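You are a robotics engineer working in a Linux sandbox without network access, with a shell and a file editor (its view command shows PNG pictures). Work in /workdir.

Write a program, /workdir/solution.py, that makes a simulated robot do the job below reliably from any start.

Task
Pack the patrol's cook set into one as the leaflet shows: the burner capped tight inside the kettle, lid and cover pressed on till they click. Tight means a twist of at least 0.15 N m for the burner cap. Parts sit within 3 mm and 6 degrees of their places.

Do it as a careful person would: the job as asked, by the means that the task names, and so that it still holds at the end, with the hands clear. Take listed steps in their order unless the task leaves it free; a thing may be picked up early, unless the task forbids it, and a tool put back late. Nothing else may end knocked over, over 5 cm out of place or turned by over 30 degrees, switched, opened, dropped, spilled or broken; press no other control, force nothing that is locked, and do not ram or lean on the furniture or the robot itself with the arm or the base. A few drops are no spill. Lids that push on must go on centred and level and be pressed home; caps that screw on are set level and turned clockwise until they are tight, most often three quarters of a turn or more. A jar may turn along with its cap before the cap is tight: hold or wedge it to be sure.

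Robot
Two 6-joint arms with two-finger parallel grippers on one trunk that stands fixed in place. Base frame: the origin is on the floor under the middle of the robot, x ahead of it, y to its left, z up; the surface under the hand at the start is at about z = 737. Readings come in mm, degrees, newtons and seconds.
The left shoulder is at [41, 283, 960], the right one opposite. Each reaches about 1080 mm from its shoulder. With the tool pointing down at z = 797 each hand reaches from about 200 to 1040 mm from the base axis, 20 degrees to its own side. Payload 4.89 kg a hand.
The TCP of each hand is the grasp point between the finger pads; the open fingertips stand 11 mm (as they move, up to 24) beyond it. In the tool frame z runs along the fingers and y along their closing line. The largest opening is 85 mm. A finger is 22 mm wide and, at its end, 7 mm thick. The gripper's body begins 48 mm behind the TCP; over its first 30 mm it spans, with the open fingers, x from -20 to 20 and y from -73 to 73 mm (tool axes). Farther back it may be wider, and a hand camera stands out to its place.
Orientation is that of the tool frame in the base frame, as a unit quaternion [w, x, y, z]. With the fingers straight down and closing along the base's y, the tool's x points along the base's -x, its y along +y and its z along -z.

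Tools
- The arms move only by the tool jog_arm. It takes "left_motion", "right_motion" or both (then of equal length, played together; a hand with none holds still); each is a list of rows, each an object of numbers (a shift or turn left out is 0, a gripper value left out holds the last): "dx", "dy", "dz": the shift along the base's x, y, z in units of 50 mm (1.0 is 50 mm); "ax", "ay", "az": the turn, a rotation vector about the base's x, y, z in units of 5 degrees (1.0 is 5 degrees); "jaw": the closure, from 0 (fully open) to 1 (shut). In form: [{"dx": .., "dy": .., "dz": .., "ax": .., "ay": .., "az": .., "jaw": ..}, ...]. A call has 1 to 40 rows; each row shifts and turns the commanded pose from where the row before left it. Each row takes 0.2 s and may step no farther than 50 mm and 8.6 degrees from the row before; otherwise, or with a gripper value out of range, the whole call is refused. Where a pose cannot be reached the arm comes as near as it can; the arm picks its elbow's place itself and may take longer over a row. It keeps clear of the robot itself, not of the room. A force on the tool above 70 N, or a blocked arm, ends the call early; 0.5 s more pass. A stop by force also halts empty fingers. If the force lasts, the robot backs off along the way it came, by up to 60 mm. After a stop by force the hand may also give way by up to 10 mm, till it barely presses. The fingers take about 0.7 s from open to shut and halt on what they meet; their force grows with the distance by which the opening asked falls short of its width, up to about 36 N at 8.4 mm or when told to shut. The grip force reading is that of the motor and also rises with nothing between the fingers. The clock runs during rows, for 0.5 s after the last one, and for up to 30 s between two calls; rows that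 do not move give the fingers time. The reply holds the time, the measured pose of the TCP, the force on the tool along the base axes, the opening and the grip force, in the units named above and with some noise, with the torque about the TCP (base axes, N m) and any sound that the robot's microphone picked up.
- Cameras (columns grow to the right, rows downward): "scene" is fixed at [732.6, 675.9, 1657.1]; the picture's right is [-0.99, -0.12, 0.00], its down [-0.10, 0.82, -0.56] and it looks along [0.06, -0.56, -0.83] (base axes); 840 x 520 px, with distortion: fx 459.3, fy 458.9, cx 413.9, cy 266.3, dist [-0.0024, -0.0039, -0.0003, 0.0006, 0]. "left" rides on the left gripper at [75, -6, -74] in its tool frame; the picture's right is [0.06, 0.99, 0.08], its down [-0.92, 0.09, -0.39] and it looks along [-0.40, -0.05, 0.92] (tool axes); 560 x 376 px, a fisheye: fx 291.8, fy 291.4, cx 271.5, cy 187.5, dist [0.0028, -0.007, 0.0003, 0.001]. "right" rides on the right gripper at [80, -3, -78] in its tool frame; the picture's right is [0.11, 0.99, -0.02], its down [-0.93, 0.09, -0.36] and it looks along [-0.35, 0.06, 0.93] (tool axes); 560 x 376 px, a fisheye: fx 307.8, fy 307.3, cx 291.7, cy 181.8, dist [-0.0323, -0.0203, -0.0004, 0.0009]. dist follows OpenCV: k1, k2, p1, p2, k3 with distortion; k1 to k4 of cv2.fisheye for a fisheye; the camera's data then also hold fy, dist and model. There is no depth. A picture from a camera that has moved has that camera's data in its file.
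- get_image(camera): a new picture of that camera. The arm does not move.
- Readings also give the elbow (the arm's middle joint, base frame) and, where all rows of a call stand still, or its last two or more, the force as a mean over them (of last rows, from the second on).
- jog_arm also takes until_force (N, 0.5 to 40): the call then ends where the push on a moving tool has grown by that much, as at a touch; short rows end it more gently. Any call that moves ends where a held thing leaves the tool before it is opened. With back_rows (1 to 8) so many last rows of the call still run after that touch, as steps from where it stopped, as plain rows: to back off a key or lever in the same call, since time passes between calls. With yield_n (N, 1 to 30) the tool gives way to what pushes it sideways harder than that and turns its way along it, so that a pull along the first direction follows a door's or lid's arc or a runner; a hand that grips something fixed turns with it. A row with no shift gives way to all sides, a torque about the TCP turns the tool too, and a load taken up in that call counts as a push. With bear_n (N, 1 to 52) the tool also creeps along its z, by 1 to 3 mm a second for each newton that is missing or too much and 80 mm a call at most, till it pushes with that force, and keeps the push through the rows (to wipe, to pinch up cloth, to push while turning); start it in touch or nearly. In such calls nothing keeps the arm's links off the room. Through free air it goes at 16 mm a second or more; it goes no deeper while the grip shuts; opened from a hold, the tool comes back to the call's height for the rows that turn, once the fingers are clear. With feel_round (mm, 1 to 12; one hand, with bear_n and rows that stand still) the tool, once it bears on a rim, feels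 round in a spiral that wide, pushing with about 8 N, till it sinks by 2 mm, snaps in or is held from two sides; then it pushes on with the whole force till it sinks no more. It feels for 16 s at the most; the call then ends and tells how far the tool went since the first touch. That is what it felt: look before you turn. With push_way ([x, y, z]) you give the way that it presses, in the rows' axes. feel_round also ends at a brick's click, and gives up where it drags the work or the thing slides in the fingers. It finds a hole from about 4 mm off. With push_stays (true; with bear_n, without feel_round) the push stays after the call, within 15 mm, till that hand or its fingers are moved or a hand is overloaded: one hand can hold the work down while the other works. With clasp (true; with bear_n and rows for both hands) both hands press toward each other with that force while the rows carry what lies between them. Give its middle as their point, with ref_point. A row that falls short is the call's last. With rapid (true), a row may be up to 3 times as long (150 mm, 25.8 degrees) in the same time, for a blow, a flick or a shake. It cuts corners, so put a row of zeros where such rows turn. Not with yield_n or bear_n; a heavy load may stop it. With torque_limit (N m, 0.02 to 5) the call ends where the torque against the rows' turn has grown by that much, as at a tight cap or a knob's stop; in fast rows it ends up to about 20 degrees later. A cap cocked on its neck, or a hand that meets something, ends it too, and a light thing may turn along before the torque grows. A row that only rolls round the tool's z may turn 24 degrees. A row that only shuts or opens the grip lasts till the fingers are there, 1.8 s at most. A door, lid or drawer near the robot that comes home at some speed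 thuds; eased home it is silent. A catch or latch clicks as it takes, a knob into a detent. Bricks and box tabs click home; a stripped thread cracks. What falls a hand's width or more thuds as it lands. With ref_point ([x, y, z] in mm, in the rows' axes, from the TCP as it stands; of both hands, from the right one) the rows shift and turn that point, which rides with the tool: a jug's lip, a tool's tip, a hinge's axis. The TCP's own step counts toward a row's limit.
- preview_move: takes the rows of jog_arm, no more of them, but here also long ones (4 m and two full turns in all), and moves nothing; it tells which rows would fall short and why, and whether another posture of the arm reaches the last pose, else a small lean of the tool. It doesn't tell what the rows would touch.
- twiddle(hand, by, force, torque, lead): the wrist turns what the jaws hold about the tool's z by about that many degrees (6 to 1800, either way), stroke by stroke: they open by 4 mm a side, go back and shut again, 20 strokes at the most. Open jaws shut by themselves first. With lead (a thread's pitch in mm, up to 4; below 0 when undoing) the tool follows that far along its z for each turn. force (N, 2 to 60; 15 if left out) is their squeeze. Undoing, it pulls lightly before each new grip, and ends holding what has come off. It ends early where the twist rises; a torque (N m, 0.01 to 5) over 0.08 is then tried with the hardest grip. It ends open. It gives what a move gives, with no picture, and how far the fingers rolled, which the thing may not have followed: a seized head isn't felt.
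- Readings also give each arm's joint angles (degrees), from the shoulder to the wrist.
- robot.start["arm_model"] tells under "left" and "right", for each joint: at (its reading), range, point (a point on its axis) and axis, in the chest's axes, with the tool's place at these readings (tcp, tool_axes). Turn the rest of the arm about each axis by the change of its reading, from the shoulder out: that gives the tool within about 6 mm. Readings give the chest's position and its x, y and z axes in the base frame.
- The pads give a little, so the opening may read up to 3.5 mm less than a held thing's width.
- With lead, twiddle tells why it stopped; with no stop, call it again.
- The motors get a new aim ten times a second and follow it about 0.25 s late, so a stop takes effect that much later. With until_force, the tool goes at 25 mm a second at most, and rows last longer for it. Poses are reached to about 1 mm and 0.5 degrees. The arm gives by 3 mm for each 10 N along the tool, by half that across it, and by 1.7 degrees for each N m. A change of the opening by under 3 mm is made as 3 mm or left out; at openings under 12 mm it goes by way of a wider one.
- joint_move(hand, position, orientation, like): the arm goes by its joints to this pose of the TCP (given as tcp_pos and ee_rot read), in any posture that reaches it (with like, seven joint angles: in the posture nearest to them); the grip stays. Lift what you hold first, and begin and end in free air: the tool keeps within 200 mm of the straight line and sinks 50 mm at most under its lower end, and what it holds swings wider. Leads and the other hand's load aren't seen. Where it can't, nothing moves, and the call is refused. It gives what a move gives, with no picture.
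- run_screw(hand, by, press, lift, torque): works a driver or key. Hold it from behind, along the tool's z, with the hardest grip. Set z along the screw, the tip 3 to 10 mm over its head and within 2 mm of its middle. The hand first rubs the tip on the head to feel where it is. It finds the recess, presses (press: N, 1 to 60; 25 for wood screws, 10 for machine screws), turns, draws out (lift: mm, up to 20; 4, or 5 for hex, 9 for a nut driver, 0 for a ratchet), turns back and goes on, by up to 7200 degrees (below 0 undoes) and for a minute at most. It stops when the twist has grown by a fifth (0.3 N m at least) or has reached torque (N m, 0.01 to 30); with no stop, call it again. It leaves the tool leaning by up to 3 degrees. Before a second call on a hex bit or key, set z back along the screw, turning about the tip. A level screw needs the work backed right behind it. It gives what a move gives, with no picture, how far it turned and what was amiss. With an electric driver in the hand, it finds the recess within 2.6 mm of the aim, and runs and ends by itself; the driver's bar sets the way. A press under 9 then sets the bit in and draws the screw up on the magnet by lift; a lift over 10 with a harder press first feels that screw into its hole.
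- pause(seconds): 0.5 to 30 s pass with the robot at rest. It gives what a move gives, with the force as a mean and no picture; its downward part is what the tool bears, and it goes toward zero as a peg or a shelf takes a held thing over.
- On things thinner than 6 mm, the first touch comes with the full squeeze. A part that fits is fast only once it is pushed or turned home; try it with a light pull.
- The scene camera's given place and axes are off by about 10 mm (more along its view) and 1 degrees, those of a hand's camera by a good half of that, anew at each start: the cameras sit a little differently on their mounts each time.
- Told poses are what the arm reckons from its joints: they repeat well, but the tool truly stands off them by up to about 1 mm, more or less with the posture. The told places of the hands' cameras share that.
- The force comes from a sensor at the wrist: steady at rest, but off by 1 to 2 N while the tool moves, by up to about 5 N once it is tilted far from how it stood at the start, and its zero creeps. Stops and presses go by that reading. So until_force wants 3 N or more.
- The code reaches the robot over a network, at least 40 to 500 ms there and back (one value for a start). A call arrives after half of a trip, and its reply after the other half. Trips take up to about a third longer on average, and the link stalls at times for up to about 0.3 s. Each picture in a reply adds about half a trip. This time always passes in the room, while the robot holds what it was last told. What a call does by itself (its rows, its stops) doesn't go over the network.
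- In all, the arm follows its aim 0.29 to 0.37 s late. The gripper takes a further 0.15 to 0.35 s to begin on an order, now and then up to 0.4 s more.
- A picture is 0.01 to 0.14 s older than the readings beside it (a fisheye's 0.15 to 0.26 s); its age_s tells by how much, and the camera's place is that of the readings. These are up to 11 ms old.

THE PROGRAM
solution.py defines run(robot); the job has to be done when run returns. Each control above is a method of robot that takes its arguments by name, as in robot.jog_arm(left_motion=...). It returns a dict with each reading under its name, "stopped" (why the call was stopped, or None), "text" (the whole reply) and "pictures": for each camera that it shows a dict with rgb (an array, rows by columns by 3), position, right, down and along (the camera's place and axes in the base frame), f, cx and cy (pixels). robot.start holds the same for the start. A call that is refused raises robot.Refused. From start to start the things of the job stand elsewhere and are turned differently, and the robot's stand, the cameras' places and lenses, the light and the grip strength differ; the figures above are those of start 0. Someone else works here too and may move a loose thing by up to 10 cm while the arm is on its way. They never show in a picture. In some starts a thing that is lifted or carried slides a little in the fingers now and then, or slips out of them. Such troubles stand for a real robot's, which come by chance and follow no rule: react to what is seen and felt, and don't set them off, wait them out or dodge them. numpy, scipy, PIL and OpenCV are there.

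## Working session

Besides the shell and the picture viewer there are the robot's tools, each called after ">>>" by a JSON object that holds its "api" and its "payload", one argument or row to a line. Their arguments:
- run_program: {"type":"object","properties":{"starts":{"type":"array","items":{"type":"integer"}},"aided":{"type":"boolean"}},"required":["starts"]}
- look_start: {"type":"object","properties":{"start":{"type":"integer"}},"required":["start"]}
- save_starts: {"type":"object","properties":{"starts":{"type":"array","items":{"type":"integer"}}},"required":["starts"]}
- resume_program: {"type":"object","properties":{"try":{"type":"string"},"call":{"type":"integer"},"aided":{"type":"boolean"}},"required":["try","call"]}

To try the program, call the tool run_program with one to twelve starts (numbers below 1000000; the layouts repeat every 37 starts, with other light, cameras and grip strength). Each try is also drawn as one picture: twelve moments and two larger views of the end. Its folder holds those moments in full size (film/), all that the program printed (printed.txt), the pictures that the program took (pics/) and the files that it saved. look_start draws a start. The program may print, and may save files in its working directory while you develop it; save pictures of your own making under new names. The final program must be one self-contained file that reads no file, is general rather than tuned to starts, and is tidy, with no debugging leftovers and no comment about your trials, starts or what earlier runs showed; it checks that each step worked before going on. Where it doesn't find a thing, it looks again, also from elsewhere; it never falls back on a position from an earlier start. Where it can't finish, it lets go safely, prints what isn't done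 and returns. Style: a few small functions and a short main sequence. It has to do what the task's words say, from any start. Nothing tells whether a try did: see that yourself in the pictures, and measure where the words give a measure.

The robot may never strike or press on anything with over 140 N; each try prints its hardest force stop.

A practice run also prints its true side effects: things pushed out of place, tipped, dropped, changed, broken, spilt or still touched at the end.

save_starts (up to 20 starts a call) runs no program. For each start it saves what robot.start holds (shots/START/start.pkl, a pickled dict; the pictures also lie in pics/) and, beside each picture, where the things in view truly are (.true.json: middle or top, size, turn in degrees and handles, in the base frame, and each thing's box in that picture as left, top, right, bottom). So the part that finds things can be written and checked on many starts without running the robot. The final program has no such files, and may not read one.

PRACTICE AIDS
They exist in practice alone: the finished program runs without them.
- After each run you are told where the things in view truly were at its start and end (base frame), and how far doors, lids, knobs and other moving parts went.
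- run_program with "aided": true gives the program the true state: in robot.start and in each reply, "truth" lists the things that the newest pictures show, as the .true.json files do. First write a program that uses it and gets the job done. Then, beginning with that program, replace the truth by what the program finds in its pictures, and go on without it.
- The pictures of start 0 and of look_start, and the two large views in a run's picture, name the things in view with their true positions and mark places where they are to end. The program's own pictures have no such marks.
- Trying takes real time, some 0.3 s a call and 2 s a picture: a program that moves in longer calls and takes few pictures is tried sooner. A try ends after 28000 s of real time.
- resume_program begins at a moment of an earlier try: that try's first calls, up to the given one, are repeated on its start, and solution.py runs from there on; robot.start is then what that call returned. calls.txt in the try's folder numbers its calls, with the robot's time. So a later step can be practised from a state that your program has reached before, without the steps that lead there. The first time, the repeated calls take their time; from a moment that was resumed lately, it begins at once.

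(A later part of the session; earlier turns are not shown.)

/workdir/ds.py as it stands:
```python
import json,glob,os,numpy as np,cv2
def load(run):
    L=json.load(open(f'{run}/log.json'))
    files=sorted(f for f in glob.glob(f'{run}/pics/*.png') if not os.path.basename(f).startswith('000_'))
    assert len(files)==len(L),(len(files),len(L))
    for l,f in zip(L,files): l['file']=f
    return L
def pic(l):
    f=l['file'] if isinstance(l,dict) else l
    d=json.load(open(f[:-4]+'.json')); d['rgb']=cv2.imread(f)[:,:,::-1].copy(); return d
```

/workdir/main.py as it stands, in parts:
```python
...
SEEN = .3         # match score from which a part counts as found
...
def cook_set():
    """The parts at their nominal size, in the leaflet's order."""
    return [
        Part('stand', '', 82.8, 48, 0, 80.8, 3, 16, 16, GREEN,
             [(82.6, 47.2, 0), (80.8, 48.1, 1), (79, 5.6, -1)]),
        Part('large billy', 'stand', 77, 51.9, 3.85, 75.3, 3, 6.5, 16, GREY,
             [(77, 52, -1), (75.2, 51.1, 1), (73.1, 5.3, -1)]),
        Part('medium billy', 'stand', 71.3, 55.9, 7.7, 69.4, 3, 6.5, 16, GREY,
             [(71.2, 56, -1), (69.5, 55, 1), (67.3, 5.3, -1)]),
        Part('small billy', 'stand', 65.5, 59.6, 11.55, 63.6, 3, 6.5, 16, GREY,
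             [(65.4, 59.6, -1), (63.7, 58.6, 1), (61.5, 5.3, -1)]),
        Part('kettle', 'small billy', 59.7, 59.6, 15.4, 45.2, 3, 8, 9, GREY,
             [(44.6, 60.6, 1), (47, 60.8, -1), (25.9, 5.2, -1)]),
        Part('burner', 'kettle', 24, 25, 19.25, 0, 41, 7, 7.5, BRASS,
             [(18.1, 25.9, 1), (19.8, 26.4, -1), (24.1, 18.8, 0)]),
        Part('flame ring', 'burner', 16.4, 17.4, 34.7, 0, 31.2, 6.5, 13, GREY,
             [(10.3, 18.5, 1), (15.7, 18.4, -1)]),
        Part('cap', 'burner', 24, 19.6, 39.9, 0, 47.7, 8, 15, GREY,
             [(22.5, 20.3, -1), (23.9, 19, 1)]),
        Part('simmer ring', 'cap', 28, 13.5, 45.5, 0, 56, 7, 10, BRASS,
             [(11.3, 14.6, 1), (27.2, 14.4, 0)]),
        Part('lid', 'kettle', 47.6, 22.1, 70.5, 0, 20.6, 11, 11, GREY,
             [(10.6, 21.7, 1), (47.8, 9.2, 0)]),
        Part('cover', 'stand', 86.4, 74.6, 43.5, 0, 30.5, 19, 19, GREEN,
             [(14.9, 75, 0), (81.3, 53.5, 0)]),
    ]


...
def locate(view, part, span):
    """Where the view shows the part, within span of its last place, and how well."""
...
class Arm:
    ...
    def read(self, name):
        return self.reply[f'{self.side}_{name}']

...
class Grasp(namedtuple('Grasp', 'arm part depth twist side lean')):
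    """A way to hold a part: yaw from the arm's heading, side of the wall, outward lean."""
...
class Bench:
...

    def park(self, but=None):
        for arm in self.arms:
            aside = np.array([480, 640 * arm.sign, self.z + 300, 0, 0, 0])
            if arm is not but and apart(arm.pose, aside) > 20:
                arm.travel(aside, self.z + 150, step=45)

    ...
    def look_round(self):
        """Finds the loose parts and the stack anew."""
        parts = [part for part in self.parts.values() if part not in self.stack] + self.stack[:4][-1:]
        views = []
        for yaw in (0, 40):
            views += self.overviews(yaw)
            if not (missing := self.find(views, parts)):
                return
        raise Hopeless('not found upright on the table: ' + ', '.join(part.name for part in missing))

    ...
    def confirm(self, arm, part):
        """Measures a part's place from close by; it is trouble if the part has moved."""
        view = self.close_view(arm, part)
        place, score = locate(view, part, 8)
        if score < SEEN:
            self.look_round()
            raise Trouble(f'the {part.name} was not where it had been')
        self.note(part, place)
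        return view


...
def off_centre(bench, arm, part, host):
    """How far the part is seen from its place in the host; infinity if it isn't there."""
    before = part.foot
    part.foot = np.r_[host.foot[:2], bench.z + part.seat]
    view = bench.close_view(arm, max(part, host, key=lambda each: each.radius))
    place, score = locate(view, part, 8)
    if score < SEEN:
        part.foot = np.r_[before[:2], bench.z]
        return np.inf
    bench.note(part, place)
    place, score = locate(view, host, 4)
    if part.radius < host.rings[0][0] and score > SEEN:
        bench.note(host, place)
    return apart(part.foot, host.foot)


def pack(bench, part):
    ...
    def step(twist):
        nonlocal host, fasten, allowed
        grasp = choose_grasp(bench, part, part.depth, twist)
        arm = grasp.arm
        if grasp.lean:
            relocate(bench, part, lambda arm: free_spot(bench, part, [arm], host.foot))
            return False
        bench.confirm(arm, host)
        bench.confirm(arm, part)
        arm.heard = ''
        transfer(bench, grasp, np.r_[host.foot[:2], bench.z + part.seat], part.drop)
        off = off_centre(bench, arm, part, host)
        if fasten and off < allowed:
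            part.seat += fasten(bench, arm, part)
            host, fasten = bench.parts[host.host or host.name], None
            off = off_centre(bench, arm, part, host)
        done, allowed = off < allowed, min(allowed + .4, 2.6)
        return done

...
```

```bash
cd /workdir; cat t_stack.py | head -60; python3 -c "
import json;L=json.load(open('runs/013_start0/log.json'));print(json.dumps(L[-1]['truth'],indent=0)[:900])"
```

```text
import pickle,collections,sys
from ds import *
from main import *
np.set_printoptions(precision=2,suppress=True,linewidth=200)
cal=pickle.load(open('cal1.pkl','rb')); E=collections.defaultdict(list)
short=lambda n:n.split()[0]
for st in (0,2,3,5,7,11):
    L=load(f'runs/013_start{st}'); done=set()
    for l in L[24:]:
        k,n=l['tag'].split()
        if k not in('stack','view','near') or l['tag'] in done: continue
        if (st,l['tag']) in((5,'stack simmer'),(7,'stack simmer')): break
        done.add(l['tag']); fix,sc,z=cal[st,l['side']]; v=View(pic(l),np.r_[np.degrees(fix[:3]/300),fix[3:]])
        P=cook_set(); i=[short(p.name) for p in P].index(n)
        if len(sys.argv)>1:
            P[7].rings=eval(sys.argv[1])
            if n not in('cap','flame'): continue
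        for p in P: p.resize(sc); p.foot=np.r_[l['truth'][short(p.name)]['centre'][:2],z+(k=='stack')*(p.seat-dict(cap=3.4,lid=1.2,cover=1.2).get(p.name,0))]
        def test(tag,p,span=8):
            x,s=locate(v,p,span); E[tag].append([apart(x,p.foot),s])
        test(l['tag'],P[i])
        if k!='stack': continue
        if i<10: P[i+1].foot[:2]=P[i].foot[:2]; test(f'absent {P[i+1].name}',P[i+1])
        for p in P[:i]: p.rings,p.tint=p.rims,ANY
        for j in sorted({0,i-1,min(i-1,3),min(i-1,4)}): test(f'host {P[j].name} under {n}',P[j])
for k in sorted(E,key=lambda k:k.split()[0]): e=np.array(E[k]); print(k.ljust(32),e[:,0].round(1),e[:,1])
{
"stand": {
"name": "cooker stand",
"centre": [
752.0,
-18.0,
762.0
],
"size": [
168.0,
166.0,
49.0
],
"yaw": 174.0,
"tilt": 0,
"foot_top_z": [
737.0,
786.0
]
},
"large": {
"name": "large billy",
"centre": [
753.0,
-19.0,
768.0
],
"size": [
156.0,
155.0,
53.0
],
"yaw": 10.0,
"tilt": 0,
"foot_top_z": [
741.0,
794.0
]
},
"medium": {
"name": "medium billy",
"centre": [
752.0,
-17.0,
773.0
],
"size": [
145.0,
143.0,
57.0
],
"yaw": 27.0,
"tilt": 0,
"foot_top_z": [
745.0,
802.0
]
},
"small": {
"name": "small billy",
"centre": [
751.0,
-15.0,
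779.0
],
"size": [
133.0,
131.0,
61.0
],
"yaw": -70.0,
"tilt": 0,
"foot_top_z": [
749.0,
810.0
]
},
"kettle": {
"name": "camp kettle",
"centre": [
751.0,
-18.0,
783.0
],
"size": [
121.0,
121.0,
61.0
],
"yaw": 37.0,
"tilt": 0,
"foot_top_z": [
753.0,
813.0
]
},
"burner": {
"name": "spirit burner",
"centre": [
752.0,
-19.0,
770.0
],
"size": [
49.0,
49.0,
25.
```

```bash
cd /workdir && python3 - <<'E'
s=open('main.py').read()
s=s.replace("""             [(11.3, 14.6, 1), (27.2, 14.4, 0)]),""","""             [(11.3, 14.6, 1), (27.2, 14.4, 0)], drop=6.5),""")
s=s.replace("""    def park(self, but=None):""","""    def marker(self, part):
        \"\"\"What shows a part's place: once it holds billies, the stand is seen by the innermost.\"\"\"
        return self.stack[:4][-1] if part is self.stack[0] else part

    def park(self, but=None):""")
s=s.replace("if part not in self.stack] + self.stack[:4][-1:]","if part not in self.stack] + [self.marker(self.stack[0])]")
s=s.replace("bench.confirm(arm, host)\n","bench.confirm(arm, bench.marker(host))\n")
s=s.replace("""    place, score = locate(view, part, 8)
    if score < SEEN:
        part.foot = np.r_[before""","""    place, score = locate(view, part, 6)
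    if score < SEEN / 2:
        part.foot = np.r_[before""")
s=s.replace("if part.radius < host.rings[0][0] and score > SEEN:","if host.host and score > SEEN:")
open('main.py','w').write(s)
E
cat > dev.py <<'E'
"""Development harness: runs a program file with logging."""
import importlib.util, json, time, traceback, functools, inspect, shutil
import numpy as np
np.set_printoptions(precision=2,suppress=True,linewidth=200)
FULL={'cooker stand':'stand','camp kettle':'kettle','spirit burner':'burner','burner cap':'cap','camp kettle lid':'lid','cooker cover':'cover','cook set leaflet':'leaflet'}
def load(path):
    shutil.copy(path,'main_used.py')
    spec=importlib.util.spec_from_file_location('prog','main_used.py'); m=importlib.util.module_from_spec(spec)
    import sys; sys.modules['prog']=m; spec.loader.exec_module(m); return m
class Proxy:
    def __init__(s,robot):
        s.r=robot; s.start=robot.start; s.Refused=robot.Refused; s.n=0; s.t=robot.start.get('time',0); s.T={}; s.depth=0; s.pics=[]
        s.f=open('trace.txt','w',buffering=1); s.take(robot.start); s.last=robot.start; s.ctx=[]
    def take(s,g):
        seen={FULL.get(t['name'],t['name']):t for t in g.get('truth') or []}; s.T.update(seen); return seen
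    def log(s,*a): print('  '*s.depth+' '.join(str(x) for x in a),file=s.f)
    def jog_arm(s,**k):
        s.n+=1; side='left' if 'left_motion' in k else 'right'; rows=k[side+'_motion']
        g=s.r.jog_arm(**k); s.t=g['time']; s.last=g
        tot=np.sum([[r.get(a,0) for a in('dx','dy','dz','ax','ay','az')] for r in rows],0)*[50,50,50,5,5,5]
        jaw=[round(85*(1-r['jaw']),1) for r in rows if 'jaw' in r]
        s.log(f'#{s.n} {s.t:.1f}s',side[0].upper()+('R' if len([1 for a in k if 'motion' in a])>1 else ''),len(rows),tot.round(1).tolist(),jaw or '',{a:b for a,b in k.items() if 'motion' not in a} or '','->',g[side+'_tcp_pos'],'F',g[side+'_ft_force'],'Tz',g[side+'_torque'][2],'gap',g[side+'_finger_gap'],('STOP '+g['stopped'][:90]) if g['stopped'] else '',('HEARD '+str(g.get('heard'))) if g.get('heard') else '')
        return g
    def get_image(s,camera):
        s.n+=1; g=s.r.get_image(camera=camera); seen=s.take(g)
        s.pics.append(dict(call=s.n,side=camera,ctx=list(s.ctx),truth=dict(s.T),seen=list(seen),tcp=s.last.get(camera+'_tcp_pos'),rot=s.last.get(camera+'_ee_rot'),gap=s.last.get(camera+'_finger_gap')))
        s.log(f'#{s.n} picture {len(s.pics)}',camera); return g
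    def __getattr__(s,name):
        f=getattr(s.r,name)
        def call(**k):
            s.n+=1; g=f(**k); s.log(f'#{s.n}',name,k,g.get('stopped'),g.get('heard')); return g
        return call
def brief(x):
    n=type(x).__name__
    if n=='Part': return f'<{x.name} {np.round(x.foot,1).tolist()}>'
    if n=='Arm': return x.side
    if n in('Bench','View','function'): return ''
    if n=='Grasp': return 'Grasp('+','.join(brief(v) for v in x)+')'
    if isinstance(x,np.ndarray): return str(x.round(2).tolist()) if x.size<10 and x.dtype!=object else f'arr{x.shape}'
    if isinstance(x,(float,np.floating)): return f'{x:.2f}'
    if isinstance(x,(list,tuple)): return '['+','.join(filter(None,(v.name if type(v).__name__=='Part' else brief(v) for v in x)))+']'
    return str(x)
def trace(px,owner,name,after=None):
    if not hasattr(owner,name): return
    f=getattr(owner,name)
    @functools.wraps(f)
    def g(*a,**k):
        head=name+'('+', '.join(filter(None,[brief(x) for x in a]+[f'{p}={brief(v)}' for p,v in k.items()]))+')'
        px.log('>',head); px.depth+=1; px.ctx.append(head); t=time.process_time()
        try: r=f(*a,**k)
        except BaseException as e:
            px.depth-=1; px.ctx.pop(); px.log('<!',name,type(e).__name__,e); raise
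        px.depth-=1; px.ctx.pop(); px.log('<',name,brief(r) if r is not None else '',after(r,*a,**k) if after else '')
        return r
    setattr(owner,name,g)
def attach(robot,path='/workdir/main.py'):
    m=load(path); px=Proxy(robot); px.bench=None
    def err(part,xy):
        t=px.T.get(part.name); return '' if t is None else f'ERR {np.round(xy[:2]-np.array(t["centre"][:2]),1).tolist()} tilt {t["tilt"]} z {t["foot_top_z"]}'
    def state(r,b,*a,**k):
        px.bench=b
        return f'z {b.z:.1f} scale {b.parts["stand"].radius/82.8:.4f} cam {[x.camera_error.round(2).tolist() for x in b.arms]}'+''.join('\n'+'  '*(px.depth+2)+brief(p)+' '+err(p,p.foot) for p in b.parts.values())
    def stack(r,b,part,*a,**k):
        s0=px.T.get('stand')
        out='STACK '+' '.join(f'{p.name.split()[0]}{np.round(p.foot[:2]-b.stack[0].foot[:2],1).tolist()}' for p in b.stack[1:])
        if s0: out+='\n'+'  '*px.depth+'  TRUE  '+' '.join(f'{p.name.split()[0]}{(np.array(px.T[p.name]["centre"][:2])-s0["centre"][:2]).tolist()}' for p in b.stack[1:] if p.name in px.T)
        return out
    trace(px,m,'locate',lambda r,v,part,*a,**k: err(part,r[0]))
    for n in('calibrate','look_round'): trace(px,m.Bench,n,state)
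    for n in('find','touch_table','survey','confirm','close_view','park'): trace(px,m.Bench,n) if n!='park' else None
    trace(px,m.Bench,'outline_area',lambda r,b,*a: np.save('area.npy',b.area) or '')
    trace(px,m.Grasp,'seen_slide',lambda r,g,*a,**k: (lambda t: f'true {t["centre"]} tilt {t["tilt"]} z {t["foot_top_z"]}' if t else '')(px.T.get(g.part.name)))
    trace(px,m,'pack',stack)
    skip={'locate','pack','run','unit','apart','grid_between','attitude','angles','outline','fingertip','ring_kernel','match','fit','cook_set','clearance'}
    for n,f in list(vars(m).items()):
        if inspect.isfunction(f) and f.__module__=='prog' and n not in skip: trace(px,m,n)
    m.print=lambda *a: (px.log('PRINT',*a),print(f'{px.t:.0f}s #{px.n}',*a))
    return m,px
def run(robot,path='/workdir/main.py',body=None):
    m,px=attach(robot,path); t=time.process_time()
    try: (body or (lambda m,px: m.run(px)))(m,px)
    except BaseException:
        px.log(traceback.format_exc()); print(traceback.format_exc()[-900:])
    json.dump(px.pics,open('log.json','w'))
    print(f'END calls {px.n} pictures {len(px.pics)} time {px.t:.0f} cpu {time.process_time()-t:.0f}')
E
cat > solution.py <<'E'
import sys
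sys.path.insert(0,'/workdir')
import dev
def run(robot): dev.run(robot)
E
cp solution.py exp/harness.py
```

```text
(no output)
```

>>> {"api": "run_program", "payload": {
  "starts": [111,112],
  "aided": true
}}

```text
start 111: the program ran to its end; ended at 951 s after 438 calls; force stops 0; side effects: none; picture: runs/016_start111/film.png
truly, at the start (base frame, mm): cooker stand middle [830.0, -124.0, 762.0], turned 174.0 degrees; large billy middle [593.0, -306.0, 764.0], turned -10.0 degrees; medium billy middle [785.0, -321.0, 766.0], turned 9.0 degrees; small billy middle [608.0, -480.0, 768.0], turned -108.0 degrees; camp kettle middle [685.0, 145.0, 768.0], turned 54.0 degrees; spirit burner middle [810.0, 270.0, 750.0], turned 155.0 degrees; flame ring middle [607.0, 44.0, 746.0], turned 73.0 degrees; simmer ring middle [651.0, 292.0, 744.0], turned -120.0 degrees; burner cap middle [634.0, -88.0, 747.0], turned 114.0 degrees; camp kettle lid middle [864.0, 445.0, 749.0], turned -135.0 degrees; cooker cover middle [897.0, 126.0, 775.0], turned -99.0 degrees
truly, at the end (base frame, mm): cooker stand middle [758.0, -20.0, 762.0], turned -177.0 degrees; large billy middle [758.0, -20.0, 768.0], turned 8.0 degrees; cooker cover middle [758.0, -20.0, 818.0], turned -111.0 degrees
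205s #80 large billy: it has moved; trying again
262s #113 large billy: the large billy was not where it had been; trying again
END calls 438 pictures 113 time 950 cpu 68

start 112: the program ran to its end; ended at 1075 s after 550 calls; force stops 0; side effects: none; picture: runs/016_start112/film.png
truly, at the start (base frame, mm): cooker stand middle [825.0, -261.0, 761.0], turned 163.0 degrees; large billy middle [668.0, -42.0, 763.0], turned -96.0 degrees; medium billy middle [797.0, -441.0, 765.0], turned 174.0 degrees; small billy middle [573.0, -434.0, 767.0], turned -69.0 degrees; camp kettle middle [651.0, -672.0, 767.0], turned -1.0 degrees; spirit burner middle [608.0, 191.0, 749.0], turned 55.0 degrees; flame ring middle [655.0, -197.0, 746.0], turned 63.0 degrees; simmer ring middle [746.0, 135.0, 744.0], turned -59.0 degrees; burner cap middle [879.0, -138.0, 747.0], turned -121.0 degrees; camp kettle lid middle [926.0, 213.0, 748.0], turned 75.0 degrees; cooker cover middle [841.0, 2.0, 774.0], turned -109.0 degrees
truly, at the end (base frame, mm): cooker stand middle [561.0, -276.0, 761.0], turned 165.0 degrees; large billy middle [562.0, -275.0, 767.0], turned -136.0 degrees; cooker cover middle [561.0, -276.0, 816.0], turned -134.0 degrees
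366s #178 kettle: the kettle was not where it had been; trying again
END calls 550 pictures 122 time 1075 cpu 59
```

```bash
cd /workdir && grep -v '#[0-9]* [0-9.]*s' runs/016_start111/trace.txt | cut -c1-230 | head -230
```

```text
> survey()
  #3 picture 1 left
  #5 picture 2 left
  #7 picture 3 left
  #9 picture 4 left
  #11 picture 5 left
  #13 picture 6 left
  #16 picture 7 right
  #18 picture 8 right
  #20 picture 9 right
  #22 picture 10 right
  #24 picture 11 right
  #26 picture 12 right
  > find([], [stand,cover,lid,simmer ring,flame ring], slack=4)
  < find [] 
  > calibrate([], [stand,cover,lid,simmer ring,flame ring], 10, [8,8,6,6,4,4,3,2,2])
  < calibrate  z 737.8 scale 1.0078 cam [[-0.08, 0.03, 0.01, 0.55, 3.99, -1.9], [-0.39, 0.02, 0.03, -2.03, 0.62, -3.14]]
      <stand [826.9, -123.1, 737.8]> ERR [-3.1, 0.9] tilt 0 z [737.0, 786.0]
      <large billy [0.0, 0.0, 737.8]> ERR [-593.0, 306.0] tilt 0 z [737.0, 790.0]
      <medium billy [0.0, 0.0, 737.8]> ERR [-785.0, 321.0] tilt 0 z [737.0, 794.0]
      <small billy [0.0, 0.0, 737.8]> ERR [-608.0, 480.0] tilt 0 z [737.0, 798.0]
      <kettle [0.0, 0.0, 737.8]> ERR [-685.0, -145.0] tilt 0 z [737.0, 798.0]
      <burner [0.0, 0.0, 737.8]> ERR [-810.0, -270.0] tilt 0 z [737.0, 763.0]
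      <flame ring [604.2, 44.0, 737.8]> ERR [-2.8, 0.0] tilt 0 z [737.0, 755.0]
      <cap [0.0, 0.0, 737.8]> ERR [-634.0, 88.0] tilt 0 z [737.0, 757.0]
      <simmer ring [647.6, 292.9, 737.8]> ERR [-3.4, 0.9] tilt 0 z [737.0, 751.0]
      <lid [859.7, 444.8, 737.8]> ERR [-4.3, -0.2] tilt 0 z [737.0, 760.0]
      <cover [893.8, 126.4, 737.8]> ERR [-3.2, 0.4] tilt 0 z [737.0, 813.0]
  > find([], [stand,large billy,medium billy,small billy,kettle,burner,flame ring,cap,simmer ring,lid,cover])
  < find [] 
  > outline_area([])
  < outline_area  
  > touch_table(right)
  < touch_table 737.80 
  #31 picture 13 right
  #33 picture 14 right
  #35 picture 15 right
  #37 picture 16 right
  #39 picture 17 right
  > touch_table(left)
  < touch_table 737.70 
  #45 picture 18 left
  #47 picture 19 left
  #49 picture 20 left
  #51 picture 21 left
  #53 picture 22 left
  > calibrate([], [stand,large billy,medium billy,small billy,kettle,burner,flame ring,cap,simmer ring,lid,cover], 0.01, [10,8,6,4,3,2,2,1.50,1.50,1,1])
  < calibrate  z 737.7 scale 1.0122 cam [[0.14, 0.02, 0.02, 1.35, 3.11, -3.27], [-0.25, 0.05, -0.01, -1.65, -0.6, -4.24]]
      <stand [829.6, -123.7, 737.7]> ERR [-0.4, 0.3] tilt 0 z [737.0, 786.0]
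      <large billy [592.1, -305.6, 737.7]> ERR [-0.9, 0.4] tilt 0 z [737.0, 790.0]
      <medium billy [784.0, -321.3, 737.7]> ERR [-1.0, -0.3] tilt 0 z [737.0, 794.0]
      <small billy [607.5, -479.6, 737.7]> ERR [-0.5, 0.4] tilt 0 z [737.0, 798.0]
      <kettle [684.8, 144.7, 737.7]> ERR [-0.2, -0.3] tilt 0 z [737.0, 798.0]
      <burner [810.2, 270.0, 737.7]> ERR [0.2, 0.0] tilt 0 z [737.0, 763.0]
      <flame ring [607.0, 43.3, 737.7]> ERR [0.0, -0.7] tilt 0 z [737.0, 755.0]
      <cap [633.4, -88.1, 737.7]> ERR [-0.6, -0.1] tilt 0 z [737.0, 757.0]
      <simmer ring [650.7, 292.2, 737.7]> ERR [-0.3, 0.2] tilt 0 z [737.0, 751.0]
      <lid [863.0, 444.0, 737.7]> ERR [-1.0, -1.0] tilt 0 z [737.0, 760.0]
      <cover [896.8, 125.6, 737.7]> ERR [-0.2, -0.4] tilt 0 z [737.0, 813.0]
< survey  
> bring_stand_near()
  > relocate(<stand [829.6, -123.7, 737.7]>)
    > persist(<stand [829.6, -123.7, 737.7]>)
      > choose_grasp(<stand [829.6, -123.7, 737.7]>, 16.20, 0)
      < choose_grasp Grasp(right,<stand [829.6, -123.7, 737.7]>,16.20,0,-1,0) 
      > confirm(right, <stand [829.6, -123.7, 737.7]>)
        > close_view(right, <stand [829.6, -123.7, 737.7]>)
          #56 picture 23 right
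        < close_view  
        > locate(<stand [829.6, -123.7, 737.7]>, 8)
        < locate [[829.38, -123.52],0.74] ERR [-0.6, 0.5] tilt 0 z [737.0, 786.0]
      < confirm  
      > transfer(Grasp(right,<stand [829.4, -123.5, 737.7]>,16.20,0,-1,0), [757.5, -20.0, 737.75])
        > grip(Grasp(right,<stand [829.4, -123.5, 737.7]>,16.20,0,-1,0))
          #58 picture 24 right
          > locate(<stand [829.4, -123.5, 737.7]>, 12)
          < locate [[829.59, -123.67],0.50] ERR [-0.4, 0.3] tilt 0 z [737.0, 786.0]
          > seen_slide(Grasp(right,<stand [829.4, -123.5, 737.7]>,16.20,0,-1,0))
            #64 picture 25 right
          < seen_slide [1.23, -0.38, -1.0, -0.09, 0.38] true [828.0, -123.0, 762.0] tilt 0 z [737.0, 786.0]
        < grip [1.23, -0.38, -1.0, -0.09, 0.38] 
        > carry(Grasp(right,<stand [829.4, -123.5, 737.7]>,16.20,0,-1,0), [757.5, -20.0, 737.75])
        < carry  
        > lower(Grasp(right,<stand [829.4, -123.5, 737.7]>,16.20,0,-1,0), [757.5, -20.0, 737.75], [1.23, -0.38, -1.0, -0.09, 0.38], 0)
          > seen_slide(Grasp(right,<stand [829.4, -123.5, 737.7]>,16.20,0,-1,0))
            #66 picture 26 right
          < seen_slide [1.43, -0.41, -0.42, 0.79, 0.51] true [757.0, -20.0, 854.0] tilt 1 z [828.0, 879.0]
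        < lower  
        > let_go(right, 19.20)
        < let_go  
      < transfer  
    < persist  
  < relocate  
< bring_stand_near  
> pack(<large billy [592.1, -305.6, 737.7]>)
  > persist(<large billy [592.1, -305.6, 737.7]>)
    > choose_grasp(<large billy [592.1, -305.6, 737.7]>, 6.58, 0)
    < choose_grasp Grasp(right,<large billy [592.1, -305.6, 737.7]>,6.58,0,1,0) 
    > confirm(right, <stand [757.5, -20.0, 737.7]>)
      > close_view(right, <stand [757.5, -20.0, 737.7]>)
        #75 picture 27 right
      < close_view  
      > locate(<stand [757.5, -20.0, 737.7]>, 8)
      < locate [[757.41, -20.35],0.72] ERR [-0.6, -0.3] tilt 0 z [737.0, 786.0]
    < confirm  
    > confirm(right, <large billy [592.1, -305.6, 737.7]>)
      > close_view(right, <large billy [592.1, -305.6, 737.7]>)
        #77 picture 28 right
      < close_view  
      > locate(<large billy [592.1, -305.6, 737.7]>, 8)
      < locate [[592.32, -305.73],0.67] ERR [-0.7, 0.3] tilt 0 z [737.0, 790.0]
    < confirm  
    > transfer(Grasp(right,<large billy [592.3, -305.7, 737.7]>,6.58,0,1,0), [757.41, -20.35, 741.65], 0)
      > grip(Grasp(right,<large billy [592.3, -305.7, 737.7]>,6.58,0,1,0))
        #80 picture 29 right
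        > locate(<large billy [592.3, -305.7, 737.7]>, 12)
        < locate [[593.95, -313.74],0.00] ERR [-36.1, -64.7] tilt 0 z [737.0, 790.0]
      <! grip Trouble it has moved
    <! transfer Trouble it has moved
    PRINT large billy: it has moved; trying again
    > let_go(right, 22)
    < let_go  
    > choose_grasp(<large billy [592.3, -305.7, 737.7]>, 6.58, 40)
    < choose_grasp Grasp(right,<large billy [592.3, -305.7, 737.7]>,6.58,40,-1,0) 
    > confirm(right, <stand [757.4, -20.3, 737.7]>)
      > close_view(right, <stand [757.4, -20.3, 737.7]>)
        #85 picture 30 right
      < close_view  
      > locate(<stand [757.4, -20.3, 737.7]>, 8)
      < locate [[757.36, -20.5],0.72] ERR [-0.6, -0.5] tilt 0 z [737.0, 786.0]
    < confirm  
    > confirm(right, <large billy [592.3, -305.7, 737.7]>)
      > close_view(right, <large billy [592.3, -305.7, 737.7]>)
        #87 picture 31 right
      < close_view  
      > locate(<large billy [592.3, -305.7, 737.7]>, 8)
      < locate [[595.15, -298.73],0.01] ERR [-34.9, -49.7] tilt 0 z [737.0, 790.0]
      > look_round()
        #90 picture 32 left
        #92 picture 33 left
        #94 picture 34 left
        #96 picture 35 left
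        #98 picture 36 left
        #100 picture 37 left
        #103 picture 38 right
        #105 picture 39 right
        #107 picture 40 right
        #109 picture 41 right
        #111 picture 42 right
        #113 picture 43 right
        > find([], [large billy,medium billy,small billy,kettle,burner,flame ring,cap,simmer ring,lid,cover,stand])
        < find [] 
      < look_round  z 737.7 scale 1.0122 cam [[0.14, 0.02, 0.02, 1.35, 3.11, -3.27], [-0.25, 0.05, -0.01, -1.65, -0.6, -4.24]]
          <stand [757.5, -20.0, 737.7]> ERR [-0.5, 0.0] tilt 0 z [737.0, 786.0]
          <large billy [630.0, -250.0, 737.7]> ERR [0.0, -1.0] tilt 0 z [737.0, 790.0]
          <medium billy [785.0, -322.5, 737.7]> ERR [0.0, -1.5] tilt 0 z [737.0, 794.0]
          <small billy [607.5, -480.0, 737.7]> ERR [-0.5, 0.0] tilt 0 z [737.0, 798.0]
          <kettle [685.0, 145.0, 737.7]> ERR [0.0, 0.0] tilt 0 z [737.0, 798.0]
          <burner [810.0, 270.0, 737.7]> ERR [0.0, 0.0] tilt 0 z [737.0, 763.0]
          <flame ring [607.5, 42.5, 737.7]> ERR [0.5, -1.5] tilt 0 z [737.0, 755.0]
          <cap [632.5, -87.5, 737.7]> ERR [-1.5, 0.5] tilt 0 z [737.0, 757.0]
          <simmer ring [650.0, 292.5, 737.7]> ERR [-1.0, 0.5] tilt 0 z [737.0, 751.0]
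          <lid [860.0, 442.5, 737.7]> ERR [-4.0, -2.5] tilt 0 z [737.0, 760.0]
          <cover [897.5, 125.0, 737.7]> ERR [0.5, -1.0] tilt 0 z [737.0, 813.0]
    <! confirm Trouble the large billy was not where it had been
    PRINT large billy: the large billy was not where it had been; trying again
    > let_go(left, 22)
    < let_go  
    > choose_grasp(<large billy [630.0, -250.0, 737.7]>, 6.58, -40)
    < choose_grasp Grasp(right,<large billy [630.0, -250.0, 737.7]>,6.58,-40,-1,0) 
    > confirm(right, <stand [757.5, -20.0, 737.7]>)
      > close_view(right, <stand [757.5, -20.0, 737.7]>)
        #118 picture 44 right
      < close_view  
      > locate(<stand [757.5, -20.0, 737.7]>, 8)
      < locate [[757.34, -20.59],0.71] ERR [-0.7, -0.6] tilt 0 z [737.0, 786.0]
    < confirm  
    > confirm(right, <large billy [630.0, -250.0, 737.7]>)
      > close_view(right, <large billy [630.0, -250.0, 737.7]>)
        #120 picture 45 right
      < close_view  
      > locate(<large billy [630.0, -250.0, 737.7]>, 8)
      < locate [[629.43, -249.43],0.64] ERR [-0.6, -0.4] tilt 0 z [737.0, 790.0]
    < confirm  
    > transfer(Grasp(right,<large billy [629.4, -249.4, 737.7]>,6.58,-40,-1,0), [757.34, -20.59, 741.65], 0)
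      > grip(Grasp(right,<large billy [629.4, -249.4, 737.7]>,6.58,-40,-1,0))
        #125 picture 46 right
        > locate(<large billy [629.4, -249.4, 737.7]>, 12)
        < locate [[628.88, -249.49],0.54] ERR [-1.1, -0.5] tilt 0 z [737.0, 790.0]
        > seen_slide(Grasp(right,<large billy [629.4, -249.4, 737.7]>,6.58,-40,-1,0))
          #131 picture 47 right
        < seen_slide [0.52, -0.04, 0.52, -0.57, 0.24] true [629.0, -248.0, 764.0] tilt 0 z [737.0, 790.0]
      < grip [0.52, -0.04, 0.52, -0.57, 0.24] 
      > carry(Grasp(right,<large billy [629.4, -249.4, 737.7]>,6.58,-40,-1,0), [757.34, -20.59, 741.65])
      < carry  
      > lower(Grasp(right,<large billy [629.4, -249.4, 737.7]>,6.58,-40,-1,0), [757.34, -20.59, 741.65], [0.52, -0.04, 0.52, -0.57, 0.24], 0)
        > seen_slide(Grasp(right,<large billy [629.4, -249.4, 737.7]>,6.58,-40,-1,0))
          #133 picture 48 right
        < seen_slide [0.5, -0.23, 0.2, 3.23, -0.31] true [757.0, -21.0, 851.0] tilt 3 z [820.0, 883.0]
      < lower  
      > let_go(right, 9.58)
      < let_go  
    < transfer  
    > off_centre(right, <large billy [757.3, -20.6, 741.6]>, <stand [757.3, -20.6, 737.7]>)
      > close_view(right, <stand [757.3, -20.6, 737.7]>)
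        #142 picture 49 right
      < close_view  
      > locate(<large billy [757.3, -20.6, 741.6]>, 6)
      < locate [[757.75, -20.23],0.68] ERR [-0.2, -0.2] tilt 0 z [741.0, 794.0]
      > locate(<stand [757.3, -20.6, 737.7]>, 4)
      < locate [[757.29, -21.6],-0.17] ERR [-0.7, -1.6] tilt 0 z [737.0, 786.0]
    < off_centre 0.55 
  < persist  
< pack  STACK large[0.4, 0.4]
  TRUE  large[0.0, 0.0]
> pack(<medium billy [785.0, -322.5, 737.7]>)
  > persist(<medium billy [785.0, -322.5, 737.7]>)
    > choose_grasp(<medium billy [785.0, -322.5, 737.7]>, 6.58, 0)
    < choose_grasp Grasp(right,<medium billy [785.0, -322.5, 737.7]>,6.58,0,-1,0) 
    > confirm(right, <large billy [757.8, -20.2, 741.6]>)
      > close_view(right, <large billy [757.8, -20.2, 741.6]>)
        #144 picture 50 right
      < close_view  
      > locate(<large billy [757.8, -20.2, 741.6]>, 8)
      < locate [[757.56, -20.33],0.70] ERR [-0.4, -0.3] tilt 0 z [741.0, 794.0]
    < confirm  
    > confirm(right, <medium billy [785.0, -322.5, 737.7]>)
      > close_view(right, <medium billy [785.0, -322.5, 737.7]>)
        #146 picture 51 right
      < close_view  
```

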